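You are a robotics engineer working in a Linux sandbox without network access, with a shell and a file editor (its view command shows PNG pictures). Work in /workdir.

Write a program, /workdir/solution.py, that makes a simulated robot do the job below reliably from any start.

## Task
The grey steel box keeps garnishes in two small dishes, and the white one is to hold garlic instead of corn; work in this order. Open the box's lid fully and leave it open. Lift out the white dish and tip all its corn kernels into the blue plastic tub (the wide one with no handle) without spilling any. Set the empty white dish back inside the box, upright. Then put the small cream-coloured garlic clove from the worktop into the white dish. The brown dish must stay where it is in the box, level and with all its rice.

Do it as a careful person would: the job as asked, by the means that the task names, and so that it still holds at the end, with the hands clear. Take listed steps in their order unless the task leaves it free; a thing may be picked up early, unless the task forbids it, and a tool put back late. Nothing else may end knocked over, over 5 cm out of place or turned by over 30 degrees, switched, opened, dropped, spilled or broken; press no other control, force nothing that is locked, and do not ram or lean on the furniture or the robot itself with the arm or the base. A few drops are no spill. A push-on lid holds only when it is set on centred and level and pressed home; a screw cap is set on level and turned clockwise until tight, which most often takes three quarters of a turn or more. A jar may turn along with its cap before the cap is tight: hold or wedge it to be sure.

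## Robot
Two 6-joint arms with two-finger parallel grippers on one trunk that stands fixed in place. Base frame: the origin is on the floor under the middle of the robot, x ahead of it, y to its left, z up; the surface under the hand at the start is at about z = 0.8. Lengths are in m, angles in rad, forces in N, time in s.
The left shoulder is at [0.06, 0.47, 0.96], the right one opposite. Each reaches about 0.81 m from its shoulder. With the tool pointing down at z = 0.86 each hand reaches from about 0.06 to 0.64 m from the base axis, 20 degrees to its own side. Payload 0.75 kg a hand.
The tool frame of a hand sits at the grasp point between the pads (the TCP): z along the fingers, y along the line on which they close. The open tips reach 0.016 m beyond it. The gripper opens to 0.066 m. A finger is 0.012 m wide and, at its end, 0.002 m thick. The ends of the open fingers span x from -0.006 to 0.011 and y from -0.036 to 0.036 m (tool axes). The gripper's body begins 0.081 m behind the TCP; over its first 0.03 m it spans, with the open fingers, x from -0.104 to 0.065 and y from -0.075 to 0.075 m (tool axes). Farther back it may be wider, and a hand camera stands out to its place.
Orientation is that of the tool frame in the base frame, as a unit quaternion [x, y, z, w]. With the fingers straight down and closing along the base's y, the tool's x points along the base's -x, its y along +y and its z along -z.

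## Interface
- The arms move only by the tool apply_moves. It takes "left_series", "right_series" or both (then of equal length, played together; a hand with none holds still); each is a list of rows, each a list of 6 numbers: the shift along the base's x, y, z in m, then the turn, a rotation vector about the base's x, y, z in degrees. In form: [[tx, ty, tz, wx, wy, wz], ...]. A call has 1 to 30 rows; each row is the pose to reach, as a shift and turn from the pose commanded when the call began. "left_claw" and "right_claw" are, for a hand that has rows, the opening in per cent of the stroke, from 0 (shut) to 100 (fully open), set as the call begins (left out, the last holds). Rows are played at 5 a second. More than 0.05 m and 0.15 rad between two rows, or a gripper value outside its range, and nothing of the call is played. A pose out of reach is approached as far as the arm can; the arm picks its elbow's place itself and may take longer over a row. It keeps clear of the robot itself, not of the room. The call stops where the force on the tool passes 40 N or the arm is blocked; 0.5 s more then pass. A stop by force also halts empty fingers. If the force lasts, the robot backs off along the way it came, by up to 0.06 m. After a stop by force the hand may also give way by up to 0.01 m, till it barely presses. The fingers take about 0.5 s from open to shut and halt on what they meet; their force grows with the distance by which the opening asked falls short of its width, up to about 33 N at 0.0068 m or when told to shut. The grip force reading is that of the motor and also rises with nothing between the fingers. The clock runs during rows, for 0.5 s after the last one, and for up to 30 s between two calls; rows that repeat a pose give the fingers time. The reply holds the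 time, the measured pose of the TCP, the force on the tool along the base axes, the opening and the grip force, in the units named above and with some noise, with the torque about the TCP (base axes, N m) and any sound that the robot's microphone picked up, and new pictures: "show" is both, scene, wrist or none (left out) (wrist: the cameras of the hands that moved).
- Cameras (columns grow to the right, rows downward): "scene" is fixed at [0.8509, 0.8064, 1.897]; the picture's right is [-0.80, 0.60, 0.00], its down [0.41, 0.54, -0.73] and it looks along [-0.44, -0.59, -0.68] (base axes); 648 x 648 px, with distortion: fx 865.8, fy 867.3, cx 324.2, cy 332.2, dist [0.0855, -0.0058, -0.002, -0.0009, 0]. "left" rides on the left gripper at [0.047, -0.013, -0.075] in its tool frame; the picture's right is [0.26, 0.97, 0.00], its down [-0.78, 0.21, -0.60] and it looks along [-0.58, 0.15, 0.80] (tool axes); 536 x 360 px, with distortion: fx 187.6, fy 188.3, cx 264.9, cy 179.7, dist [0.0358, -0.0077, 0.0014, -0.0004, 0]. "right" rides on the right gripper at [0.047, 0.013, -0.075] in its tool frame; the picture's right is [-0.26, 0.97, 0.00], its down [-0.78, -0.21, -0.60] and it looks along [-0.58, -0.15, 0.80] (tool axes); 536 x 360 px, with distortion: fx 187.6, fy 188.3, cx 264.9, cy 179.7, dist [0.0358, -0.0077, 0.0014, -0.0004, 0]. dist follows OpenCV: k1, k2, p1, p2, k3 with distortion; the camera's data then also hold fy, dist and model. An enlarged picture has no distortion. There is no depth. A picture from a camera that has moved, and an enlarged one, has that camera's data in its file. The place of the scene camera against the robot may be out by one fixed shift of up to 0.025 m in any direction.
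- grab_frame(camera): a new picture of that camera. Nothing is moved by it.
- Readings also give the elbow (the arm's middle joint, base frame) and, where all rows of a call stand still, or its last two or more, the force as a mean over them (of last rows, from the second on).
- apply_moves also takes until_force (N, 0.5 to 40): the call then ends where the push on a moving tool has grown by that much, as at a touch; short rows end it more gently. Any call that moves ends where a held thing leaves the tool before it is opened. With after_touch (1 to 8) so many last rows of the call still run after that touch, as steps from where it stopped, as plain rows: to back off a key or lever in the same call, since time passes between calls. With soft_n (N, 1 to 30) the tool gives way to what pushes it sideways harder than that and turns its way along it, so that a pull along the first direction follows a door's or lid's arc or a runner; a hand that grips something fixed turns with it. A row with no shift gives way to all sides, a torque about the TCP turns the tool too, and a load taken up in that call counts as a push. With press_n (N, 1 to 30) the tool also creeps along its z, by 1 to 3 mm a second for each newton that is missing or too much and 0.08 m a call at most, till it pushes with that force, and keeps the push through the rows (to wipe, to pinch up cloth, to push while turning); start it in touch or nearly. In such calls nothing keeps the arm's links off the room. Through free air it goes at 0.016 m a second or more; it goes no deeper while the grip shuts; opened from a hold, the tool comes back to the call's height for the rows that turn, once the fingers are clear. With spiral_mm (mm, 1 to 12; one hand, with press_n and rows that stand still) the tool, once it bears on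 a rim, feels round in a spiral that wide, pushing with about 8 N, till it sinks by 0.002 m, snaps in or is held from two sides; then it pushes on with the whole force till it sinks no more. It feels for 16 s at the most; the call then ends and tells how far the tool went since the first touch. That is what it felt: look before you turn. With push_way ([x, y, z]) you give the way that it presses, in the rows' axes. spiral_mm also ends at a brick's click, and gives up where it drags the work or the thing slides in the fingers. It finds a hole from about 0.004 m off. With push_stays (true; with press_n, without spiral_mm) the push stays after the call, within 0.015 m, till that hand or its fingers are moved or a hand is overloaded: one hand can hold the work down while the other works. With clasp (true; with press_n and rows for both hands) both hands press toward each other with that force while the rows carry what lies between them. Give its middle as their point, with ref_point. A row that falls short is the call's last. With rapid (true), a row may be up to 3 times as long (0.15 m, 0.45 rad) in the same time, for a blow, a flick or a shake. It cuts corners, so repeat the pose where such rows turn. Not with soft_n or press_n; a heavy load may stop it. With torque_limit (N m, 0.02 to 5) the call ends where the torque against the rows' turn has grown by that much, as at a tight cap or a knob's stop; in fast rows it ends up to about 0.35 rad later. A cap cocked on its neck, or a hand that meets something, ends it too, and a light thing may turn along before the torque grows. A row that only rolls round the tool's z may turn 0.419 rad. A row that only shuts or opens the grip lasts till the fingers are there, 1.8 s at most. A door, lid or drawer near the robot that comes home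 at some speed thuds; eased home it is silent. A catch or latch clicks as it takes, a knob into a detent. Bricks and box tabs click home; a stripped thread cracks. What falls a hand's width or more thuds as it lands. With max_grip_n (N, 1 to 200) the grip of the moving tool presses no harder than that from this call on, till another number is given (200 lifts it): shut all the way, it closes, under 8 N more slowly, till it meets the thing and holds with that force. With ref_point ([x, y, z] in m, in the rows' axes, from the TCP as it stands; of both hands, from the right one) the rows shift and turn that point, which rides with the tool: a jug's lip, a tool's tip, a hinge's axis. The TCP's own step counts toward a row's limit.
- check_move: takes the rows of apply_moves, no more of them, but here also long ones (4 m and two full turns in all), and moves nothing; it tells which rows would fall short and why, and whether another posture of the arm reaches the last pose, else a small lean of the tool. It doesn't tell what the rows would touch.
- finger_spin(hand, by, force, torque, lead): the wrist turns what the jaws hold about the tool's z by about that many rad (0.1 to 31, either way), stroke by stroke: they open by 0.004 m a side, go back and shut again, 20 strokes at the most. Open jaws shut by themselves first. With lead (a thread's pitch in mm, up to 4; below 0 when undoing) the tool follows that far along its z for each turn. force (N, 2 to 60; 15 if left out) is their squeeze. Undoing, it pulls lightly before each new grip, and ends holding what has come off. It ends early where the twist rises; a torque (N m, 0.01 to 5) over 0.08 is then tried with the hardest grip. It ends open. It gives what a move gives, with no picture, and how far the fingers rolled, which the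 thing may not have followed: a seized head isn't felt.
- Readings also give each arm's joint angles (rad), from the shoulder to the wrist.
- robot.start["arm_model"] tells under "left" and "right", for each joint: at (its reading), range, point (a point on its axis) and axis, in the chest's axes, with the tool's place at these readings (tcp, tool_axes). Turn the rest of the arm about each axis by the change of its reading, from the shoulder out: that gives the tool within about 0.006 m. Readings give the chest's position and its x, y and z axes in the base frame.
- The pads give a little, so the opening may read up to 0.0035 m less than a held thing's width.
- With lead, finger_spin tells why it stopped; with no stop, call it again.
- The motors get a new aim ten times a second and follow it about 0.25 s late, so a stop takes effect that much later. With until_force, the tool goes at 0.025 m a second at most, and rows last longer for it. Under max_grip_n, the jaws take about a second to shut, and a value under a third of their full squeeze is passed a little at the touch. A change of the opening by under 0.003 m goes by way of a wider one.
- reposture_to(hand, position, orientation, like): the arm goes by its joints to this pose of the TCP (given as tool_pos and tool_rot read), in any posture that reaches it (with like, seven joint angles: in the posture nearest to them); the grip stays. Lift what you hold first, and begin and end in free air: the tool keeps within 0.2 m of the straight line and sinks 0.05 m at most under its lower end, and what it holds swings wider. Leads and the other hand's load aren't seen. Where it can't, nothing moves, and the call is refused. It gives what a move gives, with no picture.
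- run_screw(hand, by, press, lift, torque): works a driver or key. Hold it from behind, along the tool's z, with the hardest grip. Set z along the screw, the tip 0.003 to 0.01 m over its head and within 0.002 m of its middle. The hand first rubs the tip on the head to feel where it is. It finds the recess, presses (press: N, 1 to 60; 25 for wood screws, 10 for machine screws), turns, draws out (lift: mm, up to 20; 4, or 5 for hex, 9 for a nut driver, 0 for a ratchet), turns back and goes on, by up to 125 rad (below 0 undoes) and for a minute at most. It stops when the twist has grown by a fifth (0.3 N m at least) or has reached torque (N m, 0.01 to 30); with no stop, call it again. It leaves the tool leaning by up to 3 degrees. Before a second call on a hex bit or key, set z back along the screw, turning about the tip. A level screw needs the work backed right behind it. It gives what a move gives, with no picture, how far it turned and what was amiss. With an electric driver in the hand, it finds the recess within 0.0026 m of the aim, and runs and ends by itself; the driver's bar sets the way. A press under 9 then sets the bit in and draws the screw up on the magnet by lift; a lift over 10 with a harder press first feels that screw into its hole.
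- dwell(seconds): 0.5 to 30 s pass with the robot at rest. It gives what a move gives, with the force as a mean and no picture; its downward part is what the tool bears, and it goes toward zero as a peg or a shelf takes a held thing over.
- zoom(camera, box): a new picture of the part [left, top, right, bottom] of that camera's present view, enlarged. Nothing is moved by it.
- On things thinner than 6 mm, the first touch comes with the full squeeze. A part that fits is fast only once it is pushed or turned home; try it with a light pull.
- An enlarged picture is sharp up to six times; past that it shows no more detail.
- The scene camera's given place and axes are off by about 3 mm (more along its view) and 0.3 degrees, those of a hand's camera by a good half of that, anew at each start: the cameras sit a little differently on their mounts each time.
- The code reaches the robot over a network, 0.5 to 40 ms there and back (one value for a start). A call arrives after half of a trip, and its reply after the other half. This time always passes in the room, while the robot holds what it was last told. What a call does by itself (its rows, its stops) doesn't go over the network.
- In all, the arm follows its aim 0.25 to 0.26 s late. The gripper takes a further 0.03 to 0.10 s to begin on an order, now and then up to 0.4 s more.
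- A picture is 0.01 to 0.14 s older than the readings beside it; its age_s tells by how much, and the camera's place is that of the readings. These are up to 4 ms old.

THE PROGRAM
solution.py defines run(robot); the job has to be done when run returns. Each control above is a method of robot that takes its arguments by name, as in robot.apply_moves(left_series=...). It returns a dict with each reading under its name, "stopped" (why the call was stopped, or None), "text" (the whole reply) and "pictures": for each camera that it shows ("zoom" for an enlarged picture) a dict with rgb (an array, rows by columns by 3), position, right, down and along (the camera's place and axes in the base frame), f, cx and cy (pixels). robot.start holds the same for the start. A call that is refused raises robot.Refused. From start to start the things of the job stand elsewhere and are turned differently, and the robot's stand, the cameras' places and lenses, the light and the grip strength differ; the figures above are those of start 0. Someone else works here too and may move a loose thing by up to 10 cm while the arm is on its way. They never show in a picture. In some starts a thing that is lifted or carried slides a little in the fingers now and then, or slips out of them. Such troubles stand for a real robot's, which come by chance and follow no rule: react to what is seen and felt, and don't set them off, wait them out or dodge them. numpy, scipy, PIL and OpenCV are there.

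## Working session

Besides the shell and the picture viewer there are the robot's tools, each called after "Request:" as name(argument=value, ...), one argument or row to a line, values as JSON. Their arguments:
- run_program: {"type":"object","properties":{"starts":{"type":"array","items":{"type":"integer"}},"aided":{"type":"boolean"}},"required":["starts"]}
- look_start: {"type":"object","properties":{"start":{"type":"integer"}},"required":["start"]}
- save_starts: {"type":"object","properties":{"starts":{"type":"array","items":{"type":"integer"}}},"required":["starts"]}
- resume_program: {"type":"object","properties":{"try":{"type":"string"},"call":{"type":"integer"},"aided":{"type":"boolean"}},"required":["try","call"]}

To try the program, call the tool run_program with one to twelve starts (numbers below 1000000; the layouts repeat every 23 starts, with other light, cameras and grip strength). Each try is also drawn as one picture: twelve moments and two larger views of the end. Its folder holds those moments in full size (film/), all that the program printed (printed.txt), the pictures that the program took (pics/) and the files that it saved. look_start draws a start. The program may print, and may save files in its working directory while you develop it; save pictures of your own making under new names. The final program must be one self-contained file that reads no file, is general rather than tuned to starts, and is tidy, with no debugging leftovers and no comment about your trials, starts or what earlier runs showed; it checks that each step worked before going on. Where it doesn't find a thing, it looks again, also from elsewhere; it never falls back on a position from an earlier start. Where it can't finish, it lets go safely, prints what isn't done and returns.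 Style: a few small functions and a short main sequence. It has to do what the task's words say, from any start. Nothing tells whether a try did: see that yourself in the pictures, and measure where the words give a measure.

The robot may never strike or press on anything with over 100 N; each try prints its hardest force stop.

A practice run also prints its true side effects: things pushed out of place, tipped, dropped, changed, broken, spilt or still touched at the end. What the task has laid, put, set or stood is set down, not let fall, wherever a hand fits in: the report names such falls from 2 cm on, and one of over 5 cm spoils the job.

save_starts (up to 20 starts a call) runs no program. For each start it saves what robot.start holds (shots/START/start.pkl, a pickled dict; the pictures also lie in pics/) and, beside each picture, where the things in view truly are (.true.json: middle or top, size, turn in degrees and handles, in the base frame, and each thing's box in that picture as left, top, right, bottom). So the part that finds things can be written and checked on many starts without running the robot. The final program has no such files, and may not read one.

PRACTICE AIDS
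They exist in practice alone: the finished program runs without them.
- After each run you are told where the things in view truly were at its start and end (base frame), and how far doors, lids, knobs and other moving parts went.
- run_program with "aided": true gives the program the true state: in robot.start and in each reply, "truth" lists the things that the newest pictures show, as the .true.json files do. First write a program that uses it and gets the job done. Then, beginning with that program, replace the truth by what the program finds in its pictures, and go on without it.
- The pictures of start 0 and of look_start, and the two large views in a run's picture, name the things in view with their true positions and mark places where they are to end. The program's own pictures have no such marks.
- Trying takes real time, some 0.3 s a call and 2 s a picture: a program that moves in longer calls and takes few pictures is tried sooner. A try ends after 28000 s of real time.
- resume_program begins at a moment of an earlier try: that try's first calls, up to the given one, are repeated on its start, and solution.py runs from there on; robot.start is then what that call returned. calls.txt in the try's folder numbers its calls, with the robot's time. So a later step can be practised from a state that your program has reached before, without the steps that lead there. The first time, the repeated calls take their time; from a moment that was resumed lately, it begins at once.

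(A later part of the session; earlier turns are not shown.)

Request:
run_program(
  starts=[124,125,126,127,128,129,130,131,132,136,137,145],
  aided=true,
)

```text
start 124: the program ran to its end; ended at 326 s after 240 calls; force stops 0; side effects: spare tub was pushed out of place; picture: runs/035_start124/film.png
truly, at the start (base frame, m): cash box lid middle [0.429, -0.07, 0.873], turned to -0.0 degrees (shut 0.0, open 100.0); plastic tub middle [0.367, 0.228, 0.845], turned 58.0 degrees; garlic clove middle [0.283, 0.078, 0.807], turned 143.0 degrees; cash box hook middle [0.331, -0.081, 0.834], turned to 80.0 degrees (shut 0.0, open 80.0); cash box middle [0.43, -0.07, 0.832], turned -90.0 degrees; press lever middle [0.65, -0.05, 0.997], turned to 115.0 degrees (shut -14.0, open 115.0)
truly, at the end (base frame, m): cash box lid middle [0.541, -0.074, 0.953], turned to 100.0 degrees (shut 0.0, open 100.0); dip dish middle [0.415, -0.017, 0.819], turned -157.0 degrees; plastic tub middle [0.391, 0.456, 0.845], turned 42.0 degrees; cash box top [0.428, -0.075, 0.804], turned -89.0 degrees; garlic clove middle [0.416, -0.02, 0.818], turned 159.0 degrees; dip dish middle [0.428, -0.135, 0.819], turned -89.0 degrees; plastic cup middle [0.57, -0.4, 0.854], turned -90.0 degrees; kitchen scale tare button middle [0.544, 0.415, 0.819], slid to -0.0 (shut 0.0, open 0.002); cash box hook middle [0.329, -0.087, 0.834], turned to 80.0 degrees (shut 0.0, open 80.0); press plate middle [0.647, 0.265, 0.933], turned to 105.0 degrees (shut 0.0, open 105.0); enamel mug middle [0.57, -0.54, 0.84], turned -70.0 degrees; cash box middle [0.428, -0.075, 0.832], turned -89.0 degrees; kitchen scale middle [0.63, 0.47, 0.809], turned -90.0 degrees
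truly, parts that move: cash box lid turns from 0 (shut) to 100 (open) degrees: -0 at the start, -0 to 100 on the way, 100 at the end; cash box hook turns from 0 (shut) to 80 (open) degrees: 80 at the start, 80 to 80 on the way, 80 at the end; press lever turns from -14 (shut) to 115 (open) degrees: 115 at the start, 115 to 115 on the way, 115 at the end; kitchen scale tare button slides from 0 (shut) to 2 (open) mm: -0 at the start, -0 to -0 on the way, -0 at the end; press plate turns from 0 (shut) to 105 (open) degrees: 105 at the start, 105 to 105 on the way, 105 at the end
Trouble: the tub does not stand still
Trouble: what the left hand held slipped out

start 125: the program ran to its end; ended at 330 s after 245 calls; force stops 1, the hardest at 40 N; side effects: none; picture: runs/035_start125/film.png
truly, at the start (base frame, m): cash box lid middle [0.429, -0.17, 0.873], turned to -0.0 degrees (shut 0.0, open 100.0); plastic tub middle [0.451, 0.193, 0.845], turned -93.0 degrees; garlic clove middle [0.253, 0.08, 0.807], turned -1.0 degrees; cash box hook middle [0.331, -0.181, 0.834], turned to 80.0 degrees (shut 0.0, open 80.0); cash box middle [0.43, -0.17, 0.832], turned -90.0 degrees; press lever middle [0.65, -0.15, 0.997], turned to 115.0 degrees (shut -14.0, open 115.0); press plate middle [0.647, 0.165, 0.933], turned to 105.0 degrees (shut 0.0, open 105.0)
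truly, at the end (base frame, m): cash box lid middle [0.543, -0.172, 0.953], turned to 100.0 degrees (shut 0.0, open 100.0); dip dish middle [0.433, -0.112, 0.819], turned -81.0 degrees; plastic tub middle [0.451, 0.193, 0.845], turned -93.0 degrees; garlic clove middle [0.434, -0.114, 0.818], turned -14.0 degrees; dip dish middle [0.43, -0.232, 0.819], turned -90.0 degrees; cash box hook middle [0.331, -0.183, 0.834], turned to 80.0 degrees (shut 0.0, open 80.0); cash box middle [0.43, -0.172, 0.832], turned -90.0 degrees; plastic cup middle [0.57, -0.5, 0.854], turned -90.0 degrees; press lever middle [0.65, -0.15, 0.997], turned to 115.0 degrees (shut -14.0, open 115.0); kitchen scale middle [0.63, 0.37, 0.809], turned -90.0 degrees; press plate middle [0.647, 0.165, 0.933], turned to 105.0 degrees (shut 0.0, open 105.0)
truly, parts that move: cash box lid turns from 0 (shut) to 100 (open) degrees: -0 at the start, -0 to 100 on the way, 100 at the end; cash box hook turns from 0 (shut) to 80 (open) degrees: 80 at the start, 80 to 80 on the way, 80 at the end; press lever turns from -14 (shut) to 115 (open) degrees: 115 at the start, 115 to 115 on the way, 115 at the end; press plate turns from 0 (shut) to 105 (open) degrees: 105 at the start, 105 to 105 on the way, 105 at the end; kitchen scale tare button slides from 0 (shut) to 2 (open) mm: -0 at the start, -0 to -0 on the way, -0 at the end
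Trouble: the garlic was missed

start 126: the program ran to its end; ended at 208 s after 151 calls; force stops 0; side effects: none; picture: runs/035_start126/film.png
truly, at the start (base frame, m): cash box lid middle [0.429, -0.07, 0.873], turned to -0.0 degrees (shut 0.0, open 100.0); plastic tub middle [0.398, 0.319, 0.845], turned 39.0 degrees; garlic clove middle [0.32, 0.084, 0.807], turned -147.0 degrees; cash box hook middle [0.331, -0.081, 0.834], turned to 80.0 degrees (shut 0.0, open 80.0); cash box middle [0.43, -0.07, 0.832], turned -90.0 degrees; press plate middle [0.647, 0.265, 0.933], turned to 105.0 degrees (shut 0.0, open 105.0); press lever middle [0.65, -0.05, 0.997], turned to 115.0 degrees (shut -14.0, open 115.0)
truly, at the end (base frame, m): cash box lid middle [0.544, -0.071, 0.953], turned to 100.0 degrees (shut 0.0, open 100.0); dip dish middle [0.428, -0.019, 0.819], turned -78.0 degrees; plastic tub middle [0.398, 0.319, 0.845], turned 39.0 degrees; cash box top [0.43, -0.072, 0.804], turned -90.0 degrees; garlic clove middle [0.425, -0.016, 0.818], turned -174.0 degrees; dip dish middle [0.43, -0.132, 0.819], turned -90.0 degrees; plastic cup middle [0.57, -0.4, 0.854], turned -90.0 degrees; kitchen scale tare button middle [0.544, 0.415, 0.819], slid to -0.0 (shut 0.0, open 0.002); press plate middle [0.647, 0.265, 0.933], turned to 105.0 degrees (shut 0.0, open 105.0); cash box hook middle [0.331, -0.083, 0.834], turned to 80.0 degrees (shut 0.0, open 80.0); cash box middle [0.43, -0.072, 0.832], turned -90.0 degrees; kitchen scale middle [0.63, 0.47, 0.809], turned -90.0 degrees
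truly, parts that move: cash box lid turns from 0 (shut) to 100 (open) degrees: -0 at the start, -0 to 100 on the way, 100 at the end; cash box hook turns from 0 (shut) to 80 (open) degrees: 80 at the start, 80 to 80 on the way, 80 at the end; press plate turns from 0 (shut) to 105 (open) degrees: 105 at the start, 105 to 105 on the way, 105 at the end; press lever turns from -14 (shut) to 115 (open) degrees: 115 at the start, 115 to 115 on the way, 115 at the end; kitchen scale tare button slides from 0 (shut) to 2 (open) mm: -0 at the start, -0 to -0 on the way, -0 at the end

start 127: the program ran to its end; ended at 663 s after 501 calls; force stops 11, the hardest at 40 N; side effects: none; picture: runs/035_start127/film.png
truly, at the start (base frame, m): cash box lid middle [0.429, -0.17, 0.873], turned to -0.0 degrees (shut 0.0, open 100.0); plastic tub middle [0.374, 0.176, 0.845], turned -26.0 degrees; garlic clove middle [0.32, 0.0, 0.807], turned 30.0 degrees; cash box hook middle [0.331, -0.181, 0.834], turned to 80.0 degrees (shut 0.0, open 80.0); cash box middle [0.43, -0.17, 0.832], turned -90.0 degrees; press lever middle [0.65, -0.15, 0.997], turned to 115.0 degrees (shut -14.0, open 115.0); press plate middle [0.647, 0.165, 0.933], turned to 105.0 degrees (shut 0.0, open 105.0)
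truly, at the end (base frame, m): cash box lid middle [0.548, -0.171, 0.953], turned to 100.0 degrees (shut 0.0, open 100.0); dip dish middle [0.438, -0.116, 0.819], turned -95.0 degrees; plastic tub middle [0.374, 0.176, 0.845], turned -26.0 degrees; cash box top [0.435, -0.17, 0.804], turned -90.0 degrees; garlic clove middle [0.337, 0.127, 0.808], turned 4.0 degrees; dip dish middle [0.434, -0.23, 0.819], turned -90.0 degrees; cash box hook middle [0.335, -0.18, 0.834], turned to 80.0 degrees (shut 0.0, open 80.0); kitchen scale tare button middle [0.544, 0.315, 0.819], slid to -0.0 (shut 0.0, open 0.002); cash box middle [0.435, -0.17, 0.832], turned -90.0 degrees; plastic cup middle [0.57, -0.5, 0.854], turned -90.0 degrees; press lever middle [0.65, -0.15, 0.997], turned to 115.0 degrees (shut -14.0, open 115.0); press plate middle [0.647, 0.165, 0.933], turned to 105.0 degrees (shut 0.0, open 105.0); kitchen scale middle [0.63, 0.37, 0.809], turned -90.0 degrees
truly, parts that move: cash box lid turns from 0 (shut) to 100 (open) degrees: -0 at the start, -0 to 100 on the way, 100 at the end; cash box hook turns from 0 (shut) to 80 (open) degrees: 80 at the start, 80 to 80 on the way, 80 at the end; press lever turns from -14 (shut) to 115 (open) degrees: 115 at the start, 115 to 115 on the way, 115 at the end; press plate turns from 0 (shut) to 105 (open) degrees: 105 at the start, 105 to 105 on the way, 105 at the end; kitchen scale tare button slides from 0 (shut) to 2 (open) mm: -0 at the start, -0 to -0 on the way, -0 at the end
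Trouble: the white dish lies upside down
Trouble: what the right hand held slipped out
Trouble: the garlic is no longer where it was
Trouble: what the right hand held slipped out
Trouble: the garlic was missed
Trouble: the garlic was missed
Trouble: the garlic was missed
Trouble: the garlic is no longer where it was
Trouble: the garlic was missed
Not done: put the garlic into the white dish

start 128: the program ran to its end; ended at 300 s after 215 calls; force stops 0; side effects: none; picture: runs/035_start128/film.png
truly, at the start (base frame, m): cash box lid middle [0.429, -0.07, 0.873], turned to -0.0 degrees (shut 0.0, open 100.0); plastic tub middle [0.437, 0.161, 0.845], turned 32.0 degrees; garlic clove middle [0.262, 0.003, 0.807], turned 32.0 degrees; cash box hook middle [0.331, -0.081, 0.834], turned to 80.0 degrees (shut 0.0, open 80.0); cash box middle [0.43, -0.07, 0.832], turned -90.0 degrees; press lever middle [0.65, -0.05, 0.997], turned to 115.0 degrees (shut -14.0, open 115.0)
truly, at the end (base frame, m): cash box lid middle [0.545, -0.07, 0.953], turned to 100.0 degrees (shut 0.0, open 100.0); dip dish middle [0.43, -0.013, 0.819], turned -82.0 degrees; plastic tub middle [0.437, 0.161, 0.845], turned 32.0 degrees; cash box top [0.431, -0.07, 0.804], turned -90.0 degrees; garlic clove middle [0.432, -0.013, 0.818], turned -42.0 degrees; dip dish middle [0.431, -0.13, 0.819], turned -90.0 degrees; plastic cup middle [0.57, -0.4, 0.854], turned -90.0 degrees; press plate middle [0.647, 0.265, 0.933], turned to 105.0 degrees (shut 0.0, open 105.0); enamel mug middle [0.57, -0.54, 0.84], turned -70.0 degrees; cash box hook middle [0.332, -0.08, 0.834], turned to 80.0 degrees (shut 0.0, open 80.0); cash box middle [0.431, -0.07,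 0.832], turned -90.0 degrees; kitchen scale middle [0.63, 0.47, 0.809], turned -90.0 degrees
truly, parts that move: cash box lid turns from 0 (shut) to 100 (open) degrees: -0 at the start, -0 to 100 on the way, 100 at the end; cash box hook turns from 0 (shut) to 80 (open) degrees: 80 at the start, 80 to 80 on the way, 80 at the end; press lever turns from -14 (shut) to 115 (open) degrees: 115 at the start, 115 to 115 on the way, 115 at the end; press plate turns from 0 (shut) to 105 (open) degrees: 105 at the start, 105 to 105 on the way, 105 at the end; kitchen scale tare button slides from 0 (shut) to 2 (open) mm: -0 at the start, -0 to -0 on the way, -0 at the end
Trouble: the garlic is no longer where it was
Trouble: what the left hand held slipped out

start 129: the program ran to its end; ended at 217 s after 154 calls; force stops 0; side effects: none; picture: runs/035_start129/film.png
truly, at the start (base frame, m): cash box lid middle [0.479, -0.12, 0.873], turned to -0.0 degrees (shut 0.0, open 100.0); plastic tub middle [0.414, 0.251, 0.845], turned 60.0 degrees; garlic clove middle [0.34, 0.011, 0.807], turned 62.0 degrees; cash box hook middle [0.381, -0.131, 0.834], turned to 80.0 degrees (shut 0.0, open 80.0); cash box middle [0.48, -0.12, 0.832], turned -90.0 degrees
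truly, at the end (base frame, m): cash box lid middle [0.596, -0.122, 0.953], turned to 100.0 degrees (shut 0.0, open 100.0); dip dish middle [0.486, -0.06, 0.819], turned -85.0 degrees; plastic tub middle [0.414, 0.251, 0.845], turned 60.0 degrees; cash box top [0.483, -0.121, 0.804], turned -90.0 degrees; garlic clove middle [0.486, -0.062, 0.818], turned 135.0 degrees; dip dish middle [0.482, -0.181, 0.819], turned -90.0 degrees; cash box hook middle [0.384, -0.132, 0.834], turned to 80.0 degrees (shut 0.0, open 80.0); plastic cup middle [0.62, -0.45, 0.854], turned -90.0 degrees; cash box middle [0.483, -0.121, 0.832], turned -90.0 degrees
truly, parts that move: cash box lid turns from 0 (shut) to 100 (open) degrees: -0 at the start, -0 to 100 on the way, 100 at the end; cash box hook turns from 0 (shut) to 80 (open) degrees: 80 at the start, 80 to 80 on the way, 80 at the end; kitchen scale tare button slides from 0 (shut) to 2 (open) mm: -0 at the start, -0 to -0 on the way, -0 at the end; press lever turns from -14 (shut) to 115 (open) degrees: 115 at the start, 115 to 115 on the way, 115 at the end; press plate turns from 0 (shut) to 105 (open) degrees: 105 at the start, 105 to 105 on the way, 105 at the end

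start 130: the program ran to its end; ended at 262 s after 184 calls; force stops 0; side effects: none; picture: runs/035_start130/film.png
truly, at the start (base frame, m): cash box lid middle [0.429, -0.17, 0.873], turned to -0.0 degrees (shut 0.0, open 100.0); plastic tub middle [0.32, 0.188, 0.845], turned -143.0 degrees; garlic clove middle [0.325, -0.006, 0.807], turned 134.0 degrees; cash box hook middle [0.331, -0.181, 0.834], turned to 80.0 degrees (shut 0.0, open 80.0); cash box middle [0.43, -0.17, 0.832], turned -90.0 degrees; press lever middle [0.65, -0.15, 0.997], turned to 115.0 degrees (shut -14.0, open 115.0)
truly, at the end (base frame, m): cash box lid middle [0.545, -0.172, 0.953], turned to 100.0 degrees (shut 0.0, open 100.0); dip dish middle [0.435, -0.119, 0.819], turned -96.0 degrees; plastic tub middle [0.32, 0.188, 0.845], turned -143.0 degrees; cash box top [0.432, -0.172, 0.804], turned -90.0 degrees; garlic clove middle [0.424, -0.126, 0.819], turned -35.0 degrees; dip dish middle [0.432, -0.232, 0.819], turned -90.0 degrees; cash box hook middle [0.333, -0.183, 0.834], turned to 80.0 degrees (shut 0.0, open 80.0); cash box middle [0.432, -0.172, 0.832], turned -90.0 degrees; kitchen scale tare button middle [0.544, 0.315, 0.819], slid to -0.0 (shut 0.0, open 0.002); plastic cup middle [0.57, -0.5, 0.854], turned -90.0 degrees; press lever middle [0.65, -0.15, 0.997], turned to 115.0 degrees (shut -14.0, open 115.0); kitchen scale middle [0.63, 0.37, 0.809], turned -90.0 degrees; press plate middle [0.647, 0.165, 0.933], turned to 105.0 degrees (shut 0.0, open 105.0); enamel mug middle [0.57, -0.64, 0.84], turned -70.0 degrees
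truly, parts that move: cash box lid turns from 0 (shut) to 100 (open) degrees: -0 at the start, -0 to 100 on the way, 100 at the end; cash box hook turns from 0 (shut) to 80 (open) degrees: 80 at the start, 80 to 80 on the way, 80 at the end; press lever turns from -14 (shut) to 115 (open) degrees: 115 at the start, 115 to 115 on the way, 115 at the end; press plate turns from 0 (shut) to 105 (open) degrees: 105 at the start, 105 to 105 on the way, 105 at the end; kitchen scale tare button slides from 0 (shut) to 2 (open) mm: -0 at the start, -0 to -0 on the way, -0 at the end
Trouble: the garlic is no longer where it was

start 131: the program ran to its end; ended at 407 s after 308 calls; force stops 0; side effects: none; picture: runs/035_start131/film.png
truly, at the start (base frame, m): cash box lid middle [0.429, -0.12, 0.873], turned to -0.0 degrees (shut 0.0, open 100.0); plastic tub middle [0.434, 0.171, 0.845], turned -60.0 degrees; garlic clove middle [0.303, -0.099, 0.807], turned -74.0 degrees; cash box hook middle [0.331, -0.131, 0.834], turned to 80.0 degrees (shut 0.0, open 80.0); cash box middle [0.43, -0.12, 0.832], turned -90.0 degrees; press lever middle [0.65, -0.1, 0.997], turned to 115.0 degrees (shut -14.0, open 115.0); press plate middle [0.647, 0.215, 0.933], turned to 105.0 degrees (shut 0.0, open 105.0)
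truly, at the end (base frame, m): cash box lid middle [0.541, -0.122, 0.953], turned to 100.0 degrees (shut 0.0, open 100.0); dip dish middle [0.427, -0.069, 0.819], turned -127.0 degrees; plastic tub middle [0.434, 0.171, 0.845], turned -60.0 degrees; cash box top [0.428, -0.122, 0.804], turned -90.0 degrees; garlic clove middle [0.423, -0.065, 0.818], turned -70.0 degrees; dip dish middle [0.429, -0.183, 0.819], turned -89.0 degrees; cash box hook middle [0.329, -0.134, 0.834], turned to 80.0 degrees (shut 0.0, open 80.0); plastic cup middle [0.57, -0.45, 0.854], turned -90.0 degrees; kitchen scale tare button middle [0.544, 0.365, 0.819], slid to -0.0 (shut 0.0, open 0.002); cash box middle [0.428, -0.122, 0.832], turned -90.0 degrees; press plate middle [0.647, 0.215, 0.933], turned to 105.0 degrees (shut 0.0, open 105.0); enamel mug middle [0.57, -0.59, 0.84], turned -70.0 degrees; kitchen scale middle [0.63, 0.42, 0.809], turned -90.0 degrees
truly, parts that move: cash box lid turns from 0 (shut) to 100 (open) degrees: -0 at the start, -0 to 100 on the way, 100 at the end; cash box hook turns from 0 (shut) to 80 (open) degrees: 80 at the start, 80 to 80 on the way, 80 at the end; press lever turns from -14 (shut) to 115 (open) degrees: 115 at the start, 115 to 115 on the way, 115 at the end; press plate turns from 0 (shut) to 105 (open) degrees: 105 at the start, 105 to 105 on the way, 105 at the end; kitchen scale tare button slides from 0 (shut) to 2 (open) mm: -0 at the start, -0 to -0 on the way, -0 at the end
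Trouble: the fingers did not get down to the dish
Trouble: what the left hand held slipped out
Trouble: the white dish is not back in the box and empty
Trouble: what the left hand held slipped out

start 132: the program ran to its end; ended at 252 s after 187 calls; force stops 0; side effects: none; picture: runs/035_start132/film.png
truly, at the start (base frame, m): cash box lid middle [0.429, -0.07, 0.873], turned to -0.0 degrees (shut 0.0, open 100.0); plastic tub middle [0.331, 0.301, 0.845], turned -51.0 degrees; garlic clove middle [0.328, 0.102, 0.807], turned 99.0 degrees; cash box hook middle [0.331, -0.081, 0.834], turned to 80.0 degrees (shut 0.0, open 80.0); cash box middle [0.43, -0.07, 0.832], turned -90.0 degrees; press lever middle [0.65, -0.05, 0.997], turned to 115.0 degrees (shut -14.0, open 115.0)
truly, at the end (base frame, m): cash box lid middle [0.542, -0.072, 0.953], turned to 100.0 degrees (shut 0.0, open 100.0); dip dish middle [0.424, -0.018, 0.819], turned 178.0 degrees; plastic tub middle [0.331, 0.301, 0.845], turned -51.0 degrees; cash box top [0.429, -0.073, 0.804], turned -90.0 degrees; garlic clove middle [0.427, -0.021, 0.819], turned 72.0 degrees; dip dish middle [0.429, -0.133, 0.819], turned -89.0 degrees; plastic cup middle [0.57, -0.4, 0.854], turned -90.0 degrees; kitchen scale tare button middle [0.544, 0.415, 0.819], slid to -0.0 (shut 0.0, open 0.002); press plate middle [0.647, 0.265, 0.933], turned to 105.0 degrees (shut 0.0, open 105.0); cash box hook middle [0.33, -0.085, 0.834], turned to 80.0 degrees (shut 0.0, open 80.0); enamel mug middle [0.57, -0.54, 0.84], turned -70.0 degrees; cash box middle [0.429, -0.073, 0.832], turned -90.0 degrees
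truly, parts that move: cash box lid turns from 0 (shut) to 100 (open) degrees: -0 at the start, -0 to 100 on the way, 100 at the end; cash box hook turns from 0 (shut) to 80 (open) degrees: 80 at the start, 80 to 80 on the way, 80 at the end; press lever turns from -14 (shut) to 115 (open) degrees: 115 at the start, 115 to 115 on the way, 115 at the end; kitchen scale tare button slides from 0 (shut) to 2 (open) mm: -0 at the start, -0 to -0 on the way, -0 at the end; press plate turns from 0 (shut) to 105 (open) degrees: 105 at the start, 105 to 105 on the way, 105 at the end
Trouble: what the left hand held slipped out

start 136: the program ran to its end; ended at 231 s after 178 calls; force stops 0; side effects: none; picture: runs/035_start136/film.png
truly, at the start (base frame, m): cash box lid middle [0.479, -0.12, 0.873], turned to -0.0 degrees (shut 0.0, open 100.0); plastic tub middle [0.423, 0.224, 0.845], turned -40.0 degrees; garlic clove middle [0.319, 0.033, 0.807], turned 32.0 degrees; cash box hook middle [0.381, -0.131, 0.834], turned to 80.0 degrees (shut 0.0, open 80.0); cash box middle [0.48, -0.12, 0.832], turned -90.0 degrees; press lever middle [0.7, -0.1, 0.997], turned to 115.0 degrees (shut -14.0, open 115.0)
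truly, at the end (base frame, m): cash box lid middle [0.599, -0.12, 0.953], turned to 100.0 degrees (shut 0.0, open 100.0); dip dish middle [0.488, -0.062, 0.819], turned -91.0 degrees; plastic tub middle [0.423, 0.224, 0.845], turned -40.0 degrees; garlic clove middle [0.487, -0.062, 0.819], turned 46.0 degrees; dip dish middle [0.485, -0.18, 0.819], turned -90.0 degrees; cash box hook middle [0.386, -0.13, 0.834], turned to 80.0 degrees (shut 0.0, open 80.0); plastic cup middle [0.62, -0.45, 0.854], turned -90.0 degrees; cash box middle [0.486, -0.119, 0.832], turned -90.0 degrees
truly, parts that move: cash box lid turns from 0 (shut) to 100 (open) degrees: -0 at the start, -0 to 100 on the way, 100 at the end; cash box hook turns from 0 (shut) to 80 (open) degrees: 80 at the start, 80 to 80 on the way, 80 at the end; press lever turns from -14 (shut) to 115 (open) degrees: 115 at the start, 115 to 115 on the way, 115 at the end; press plate turns from 0 (shut) to 105 (open) degrees: 105 at the start, 105 to 105 on the way, 105 at the end; kitchen scale tare button slides from 0 (shut) to 2 (open) mm: -0 at the start, -0 to -0 on the way, -0 at the end

start 137: the program ran to its end; ended at 211 s after 150 calls; force stops 0; side effects: none; picture: runs/035_start137/film.png
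truly, at the start (base frame, m): cash box lid middle [0.429, -0.07, 0.873], turned to -0.0 degrees (shut 0.0, open 100.0); plastic tub middle [0.372, 0.29, 0.845], turned -180.0 degrees; garlic clove middle [0.257, 0.211, 0.807], turned -158.0 degrees; cash box hook middle [0.331, -0.081, 0.834], turned to 80.0 degrees (shut 0.0, open 80.0); cash box middle [0.43, -0.07, 0.832], turned -90.0 degrees; press lever middle [0.65, -0.05, 0.997], turned to 115.0 degrees (shut -14.0, open 115.0)
truly, at the end (base frame, m): cash box lid middle [0.544, -0.068, 0.953], turned to 100.0 degrees (shut 0.0, open 100.0); dip dish middle [0.42, -0.009, 0.819], turned -88.0 degrees; plastic tub middle [0.372, 0.29, 0.845], turned -180.0 degrees; cash box top [0.431, -0.069, 0.804], turned -90.0 degrees; garlic clove middle [0.428, -0.013, 0.819], turned -75.0 degrees; dip dish middle [0.432, -0.129, 0.819], turned -90.0 degrees; plastic cup middle [0.57, -0.4, 0.854], turned -90.0 degrees; kitchen scale tare button middle [0.544, 0.415, 0.819], slid to -0.0 (shut 0.0, open 0.002); press plate middle [0.647, 0.265, 0.933], turned to 105.0 degrees (shut 0.0, open 105.0); cash box hook middle [0.332, -0.08, 0.834], turned to 80.0 degrees (shut 0.0, open 80.0); cash box middle [0.431, -0.069, 0.832], turned -90.0 degrees; kitchen scale middle [0.63, 0.47, 0.809], turned -90.0 degrees
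truly, parts that move: cash box lid turns from 0 (shut) to 100 (open) degrees: -0 at the start, -0 to 100 on the way, 100 at the end; cash box hook turns from 0 (shut) to 80 (open) degrees: 80 at the start, 80 to 80 on the way, 80 at the end; press lever turns from -14 (shut) to 115 (open) degrees: 115 at the start, 115 to 115 on the way, 115 at the end; kitchen scale tare button slides from 0 (shut) to 2 (open) mm: -0 at the start, -0 to -0 on the way, -0 at the end; press plate turns from 0 (shut) to 105 (open) degrees: 105 at the start, 105 to 105 on the way, 105 at the end

start 145: the program ran to its end; ended at 338 s after 271 calls; force stops 0; side effects: none; picture: runs/035_start145/film.png
truly, at the start (base frame, m): cash box lid middle [0.429, -0.07, 0.873], turned to -0.0 degrees (shut 0.0, open 100.0); plastic tub middle [0.308, 0.249, 0.845], turned -85.0 degrees; garlic clove middle [0.278, 0.128, 0.807], turned -91.0 degrees; cash box hook middle [0.331, -0.081, 0.834], turned to 80.0 degrees (shut 0.0, open 80.0); cash box middle [0.43, -0.07, 0.832], turned -90.0 degrees; press lever middle [0.65, -0.05, 0.997], turned to 115.0 degrees (shut -14.0, open 115.0)
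truly, at the end (base frame, m): cash box lid middle [0.548, -0.069, 0.953], turned to 100.0 degrees (shut 0.0, open 100.0); dip dish middle [0.432, -0.011, 0.819], turned -81.0 degrees; plastic tub middle [0.308, 0.249, 0.845], turned -85.0 degrees; cash box top [0.435, -0.071, 0.804], turned -89.0 degrees; garlic clove middle [0.432, -0.012, 0.819], turned -71.0 degrees; dip dish middle [0.435, -0.131, 0.819], turned -89.0 degrees; plastic cup middle [0.57, -0.4, 0.854], turned -90.0 degrees; cash box hook middle [0.336, -0.083, 0.834], turned to 80.0 degrees (shut 0.0, open 80.0); press plate middle [0.647, 0.265, 0.933], turned to 105.0 degrees (shut 0.0, open 105.0); enamel mug middle [0.57, -0.54, 0.84], turned -70.0 degrees; cash box middle [0.435, -0.071, 0.832], turned -89.0 degrees; kitchen scale middle [0.63, 0.47, 0.809], turned -90.0 degrees
truly, parts that move: cash box lid turns from 0 (shut) to 100 (open) degrees: -0 at the start, -0 to 100 on the way, 100 at the end; cash box hook turns from 0 (shut) to 80 (open) degrees: 80 at the start, 80 to 80 on the way, 80 at the end; press lever turns from -14 (shut) to 115 (open) degrees: 115 at the start, 115 to 115 on the way, 115 at the end; press plate turns from 0 (shut) to 105 (open) degrees: 105 at the start, 105 to 105 on the way, 105 at the end; kitchen scale tare button slides from 0 (shut) to 2 (open) mm: -0 at the start, -0 to -0 on the way, -0 at the end
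Trouble: the garlic was missed
```

```bash
cd /workdir; wc -l dev/p*.py; ls runs | tail -30
```

```text
  221 dev/p1_see.py
  245 dev/p2_hand.py
  333 dev/p3_job.py
   97 dev/p9_dev.py
  896 total
029_start115
029_start116
029_start117
029_start118
029_start119
029_start120
029_start121
029_start122
029_start123
030_start112
031_start113
032_start113
033_start112
034_start100
034_start102
034_start113
034_start117
034_start123
035_start124
035_start125
035_start126
035_start127
035_start128
035_start129
035_start130
035_start131
035_start132
035_start136
035_start137
035_start145
```

```bash
cd /workdir/dev; cat p1_see.py
```

```text
"""Open the steel box, tip the white dish's corn into the blue tub, and put the garlic in the dish.

The hand cameras find each thing by fitting its known outline to the picture. Places are kept as
the hand that looked reads them, so that the arm's own errors cancel in the move that follows.
A pose is [x, y, z, heading, lean, roll] in m and degrees: the fingers lean from straight down
toward the heading, and roll about their own axis.
"""
from collections import namedtuple
from contextlib import suppress
from itertools import product
from operator import itemgetter
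from types import SimpleNamespace

import cv2
import numpy as np
from numpy.linalg import norm
from scipy.optimize import minimize
from scipy.spatial.transform import Rotation

WORKTOP = 0.8
BOX_HALF = np.array([0.09, 0.125])
BOX_FLOOR, BOX_WALL, BOX_TOP = 0.004, 0.065, 0.08
HINGE = np.array([0.09, 0.0, BOX_WALL])
HANDLE = np.array([-0.04, 0.0, 0.106])
DISH_RADIUS, DISH_HEIGHT, DISH_OFF_MIDDLE = 0.0422, 0.03, 0.057
TUB_RADIUS, TUB_FOOT_RADIUS, TUB_HEIGHT = 0.0665, 0.047, 0.09

ARM_LENGTH, WRIST_TO_TCP, FULL_OPENING = 0.606, 0.2, 0.066
STAND_EDGE, STAND_TOP = 0.19, 0.835
TRAVEL_HEIGHT = 0.96
LIFT, CARRY = 0.085, 0.13
TRIES = 8
THINNEST_GRIP = 0.0008
DISH_WALL_SLOPE = 18
PINCH_RADIUS, PINCH_ABOVE_RIM, PINCH_OPENING, WIDE_PINCH = 0.0405, 0.003, 0.021, 0.034
GARLIC_MIDDLE, GARLIC_OPENING, DISH_BOTTOM = 0.007, 0.04, 0.006
PADS = np.array([0.002, 0.0, 0.009])
POUR = [(15, 0.06, 0.05), (45, 0.03, 0.04), (78, 0.008, 0.02), (122, 0.008, 0.015)]


class Failure(Exception):
    """A step could not be done."""


# ---------------------------------------------------------------- geometry

def about(axis, degrees):
    return Rotation.from_euler(axis, degrees, degrees=True)


def orientation(pose):
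    return about("ZYZ", np.transpose([pose[3], 180 - pose[4], pose[5]]))


def direction(degrees):
    return np.array([np.cos(np.radians(degrees)), np.sin(np.radians(degrees)), 0.0])


def bearing(vector):
    return np.degrees(np.arctan2(vector[1], vector[0]))


def up(height):
    return np.array([0.0, 0.0, height])


def rings(*layers):
    """Points on level circles, each given as (radius, height)."""
    return np.array([r * direction(a) + up(z) for r, z in layers for a in range(0, 360, 10)])


def finger(side, width):
    """Corners of one finger in the tool frame."""
    return np.array([[0.002 + x * min(0.006 + 0.3 * back, 0.022), side * (width / 2 + y * (0.003 + 0.34 * back)),
                      0.016 - back] for back in np.linspace(0, 0.076, 9) for x in (-1, 1) for y in (0, 1)])


# ---------------------------------------------------------------- seeing

def grey_paint(r, g, b):
    glare = np.maximum(b - 0.2, 0)
    return np.where(b - r > 0.55, 0, np.clip(b - r - glare, 0, 0.3))


def blue(r, g, b):
    return np.clip(b - r - 0.3, 0, 0.8)


def pale(r, g, b):
    return np.clip(r - 1.5 * np.clip(b - r - 0.1, 0, 0.3), -1.2, 0.1)


def whiter(r, g, b):
    return np.where(r > -0.45, np.clip(g - r, 0, 0.12), 0)


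def yellow(r, g, b):
    return np.clip(g - b - 0.7 * np.abs(r - g - 0.1), 0, 0.6)


Thing = namedtuple("Thing", "name shape colour contrast foot step height_slack", defaults=[0.008])
BOX = Thing("the box", np.array(list(product(*zip(-BOX_HALF, BOX_HALF), (0, BOX_TOP)))),
            grey_paint, 0.1, WORKTOP, 0.02)
TUB = Thing("the tub", rings((TUB_FOOT_RADIUS, 0), (TUB_RADIUS, TUB_HEIGHT)), blue, 0.3, WORKTOP, 0.02)
DISH = Thing("the white dish", rings((0.02, 0.002), (0.035, 0.016), (DISH_RADIUS, DISH_HEIGHT - 0.001)),
             pale, 0.4, WORKTOP + BOX_FLOOR, 0.012)
DISH_IN_TUB = DISH._replace(contrast=0.36)
DISH_ON_WORKTOP = DISH._replace(colour=whiter, contrast=0.035, foot=WORKTOP, height_slack=0.002)
CORN = Thing("the corn", rings((0.028, 0.015)), yellow, 0.1, WORKTOP + BOX_FLOOR, 0.01)
GARLIC = Thing("the garlic", rings((0.004, 0.001), (0.0076, 0.004), (0.0087, 0.007), (0.0076, 0.0105), (0.004, 0.0135)),
               yellow, 0.18, WORKTOP, 0.006, 0.0007)


class View:
    """One picture of a hand camera, without distortion, and the part that the hand leaves free."""

    def __init__(self, picture, tcp, hidden):
        self.lens = np.array([[picture["f"], 0, picture["cx"]], [0, picture["fy"], picture["cy"]], [0, 0, 1]])
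        self.axes = np.array([picture["right"], picture["down"], picture["along"]])
        self.eye, self.tcp = np.array(picture["position"]), tcp
        rgb = cv2.undistort(np.float32(picture["rgb"]) + 4, self.lens, np.array(picture["dist"]))
        self.tone = np.log(cv2.GaussianBlur(np.maximum(rgb, 4), (0, 0), 0.7))
        blocked = np.uint8(rgb.min(axis=2) < 3.9)
        for body in hidden:
            cv2.fillConvexPoly(blocked, cv2.convexHull(np.int32(self.pixels(body))), 1)
        self.free = cv2.dilate(blocked, np.ones((9, 9))) == 0

    def pixels(self, points):
        seen = (points - self.eye) @ (self.lens @ self.axes).T
        return np.float32(seen[:, :2] / np.maximum(seen[:, 2:], 0.005))

    def worktop_tone(self):
        """The worktop's colour, from the warmer of the pixels that it may fill."""
        grid = np.array(list(product(np.arange(0.26, 0.55, 0.005), np.arange(-0.4, 0.5, 0.005), [WORKTOP])))
        u, v = np.int32(self.pixels(grid)).T
        inside = (u >= 0) & (v >= 0) & (u < self.free.shape[1]) & (v < self.free.shape[0])
        u, v = u[inside], v[inside]
        tones = self.tone[v, u][self.free[v, u]]
        warmth = tones[:, 0] - tones[:, 2]
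        return np.median(tones[warmth > np.percentile(warmth, 70)], axis=0)

    def summer(self, values):
        """A function that gives the sum of the values, and the free area, within a convex outline."""
        layers = np.dstack([values * self.free, self.free])
        totals = np.pad(np.cumsum(layers, axis=1, dtype=float), ((0, 0), (1, 0), (0, 0)))

        def total(outline):
            hull = cv2.convexHull(outline)[:, 0]
            hull = np.roll(hull, -hull[:, 1].argmin(), axis=0)
            low = hull[:, 1].argmax()
            rows = np.arange(max(int(np.ceil(hull[0, 1])), 0), min(int(hull[low, 1]) + 1, len(totals)))
            ends = []
            for side in (hull[:low + 1], np.vstack([hull[:1], hull[:low - 1:-1]])):
                at = np.clip(np.interp(rows, side[:, 1], side[:, 0]) + 0.5, 0, totals.shape[1] - 1.001)
                k, part = at.astype(int), at[:, None] % 1
                ends.append((totals[rows, k] * (1 - part) + totals[rows, k + 1] * part).sum(axis=0))
            return ends[0] - ends[1]
        return total

    def contrast(self, total, points):
        """Mean value inside an outline and in a band round it; None where too little is in view."""
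        outline = self.pixels(points)
        middle = outline.mean(axis=0)
        inner, outer = total(outline), total(middle + 1.35 * (outline - middle))
        band = outer - inner
        if inner[1] < np.clip(0.3 * cv2.contourArea(cv2.convexHull(outline)), 20, 8000) or band[1] < 0.12 * inner[1]:
            return None
        return inner[0] / inner[1], band[0] / band[1]

    def fit(self, thing, total, start, yaw):
        """Slide, turn and tilt the thing's outline until it best covers the thing in the picture."""
        middle = thing.shape.mean(axis=0)
        sight = (start + middle - self.eye) / (self.eye - start - middle)[2]
        slack = np.array([0.04, 0.04, thing.height_slack, 0.2, 0.05, 0.05])
        weight = 0.1 * np.sqrt(total(self.pixels(thing.shape + start))[1])

        def placed(x):
            """The outline's points as seen, and the foot's place with the hand's tilt error taken out."""
            tilt = Rotation.from_rotvec([x[4], x[5], 0])
            centre = start + middle + [x[0], x[1], 0] - x[2] * sight
            points = centre + (tilt * Rotation.from_rotvec(up(np.radians(yaw) + x[3]))).apply(thing.shape - middle)
            return points, self.tcp + tilt.inv().apply(centre - self.tcp) - middle

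        def cost(x):
            points, foot = placed(x)
            return weight * np.sum((np.r_[foot - start, x[3:]] / slack) ** 2) - total(self.pixels(points))[0]

        x = np.zeros(6)
        for size in (0.6, -0.4, 0.2):
            corners = np.vstack([x, x + size * np.diag([thing.step, thing.step, *slack[2:]])])
            x = minimize(cost, x, method="Nelder-Mead", options=dict(initial_simplex=corners, maxfev=350)).x
        points, foot = placed(x)
        return np.r_[foot, yaw + np.degrees(x[3])], points

    def find(self, thing, near, within, allowed=None):
        """[x, y, z, yaw] of the middle of the thing's foot, or None if it is not seen near there."""
        values = thing.colour(*self.tone.transpose(2, 0, 1))
        total = self.summer(values)
        best, start, levels = 0, None, None
        for dx, dy in product(*[np.arange(-half, half + 1e-6, thing.step) for half in np.broadcast_to(within, 2)]):
            spot = np.array([near[0] + dx, near[1] + dy, thing.foot])
            means = self.contrast(total, thing.shape + spot)
            if means and means[0] - means[1] > best and (allowed is None or allowed(spot)):
                best, start, levels = means[0] - means[1], spot, means
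        if best < thing.contrast / 2:
            return None
        evidence = self.summer(np.clip((values - np.mean(levels)) / (best / 2), -1, 1))
        place, points = self.fit(thing, evidence, start, near[3] if len(near) > 3 else 0)
        means = self.contrast(total, points)
        stands_out = means and means[0] - means[1] > thing.contrast
        return place if stands_out and norm(place[:3] - start) < 0.012 + thing.shape[:, 0].max() else None

    def yellow_area(self, dish):
        """How much of the dish's inside is yellower than the rest of it, in square metres."""
        inside = np.zeros(self.free.shape, np.uint8)
        outline = self.pixels(rings((0.036, DISH_HEIGHT)) + dish[:3])
        cv2.fillConvexPoly(inside, cv2.convexHull(np.int32(outline)), 1)
        tones = self.tone[(inside > 0) & self.free]
        tint = (tones[:, 0] + tones[:, 1]) / 2 - tones[:, 2]
        return np.pi * 0.036 ** 2 * np.sum(tint > np.percentile(tint, 25) + 0.15) / inside.sum()
```

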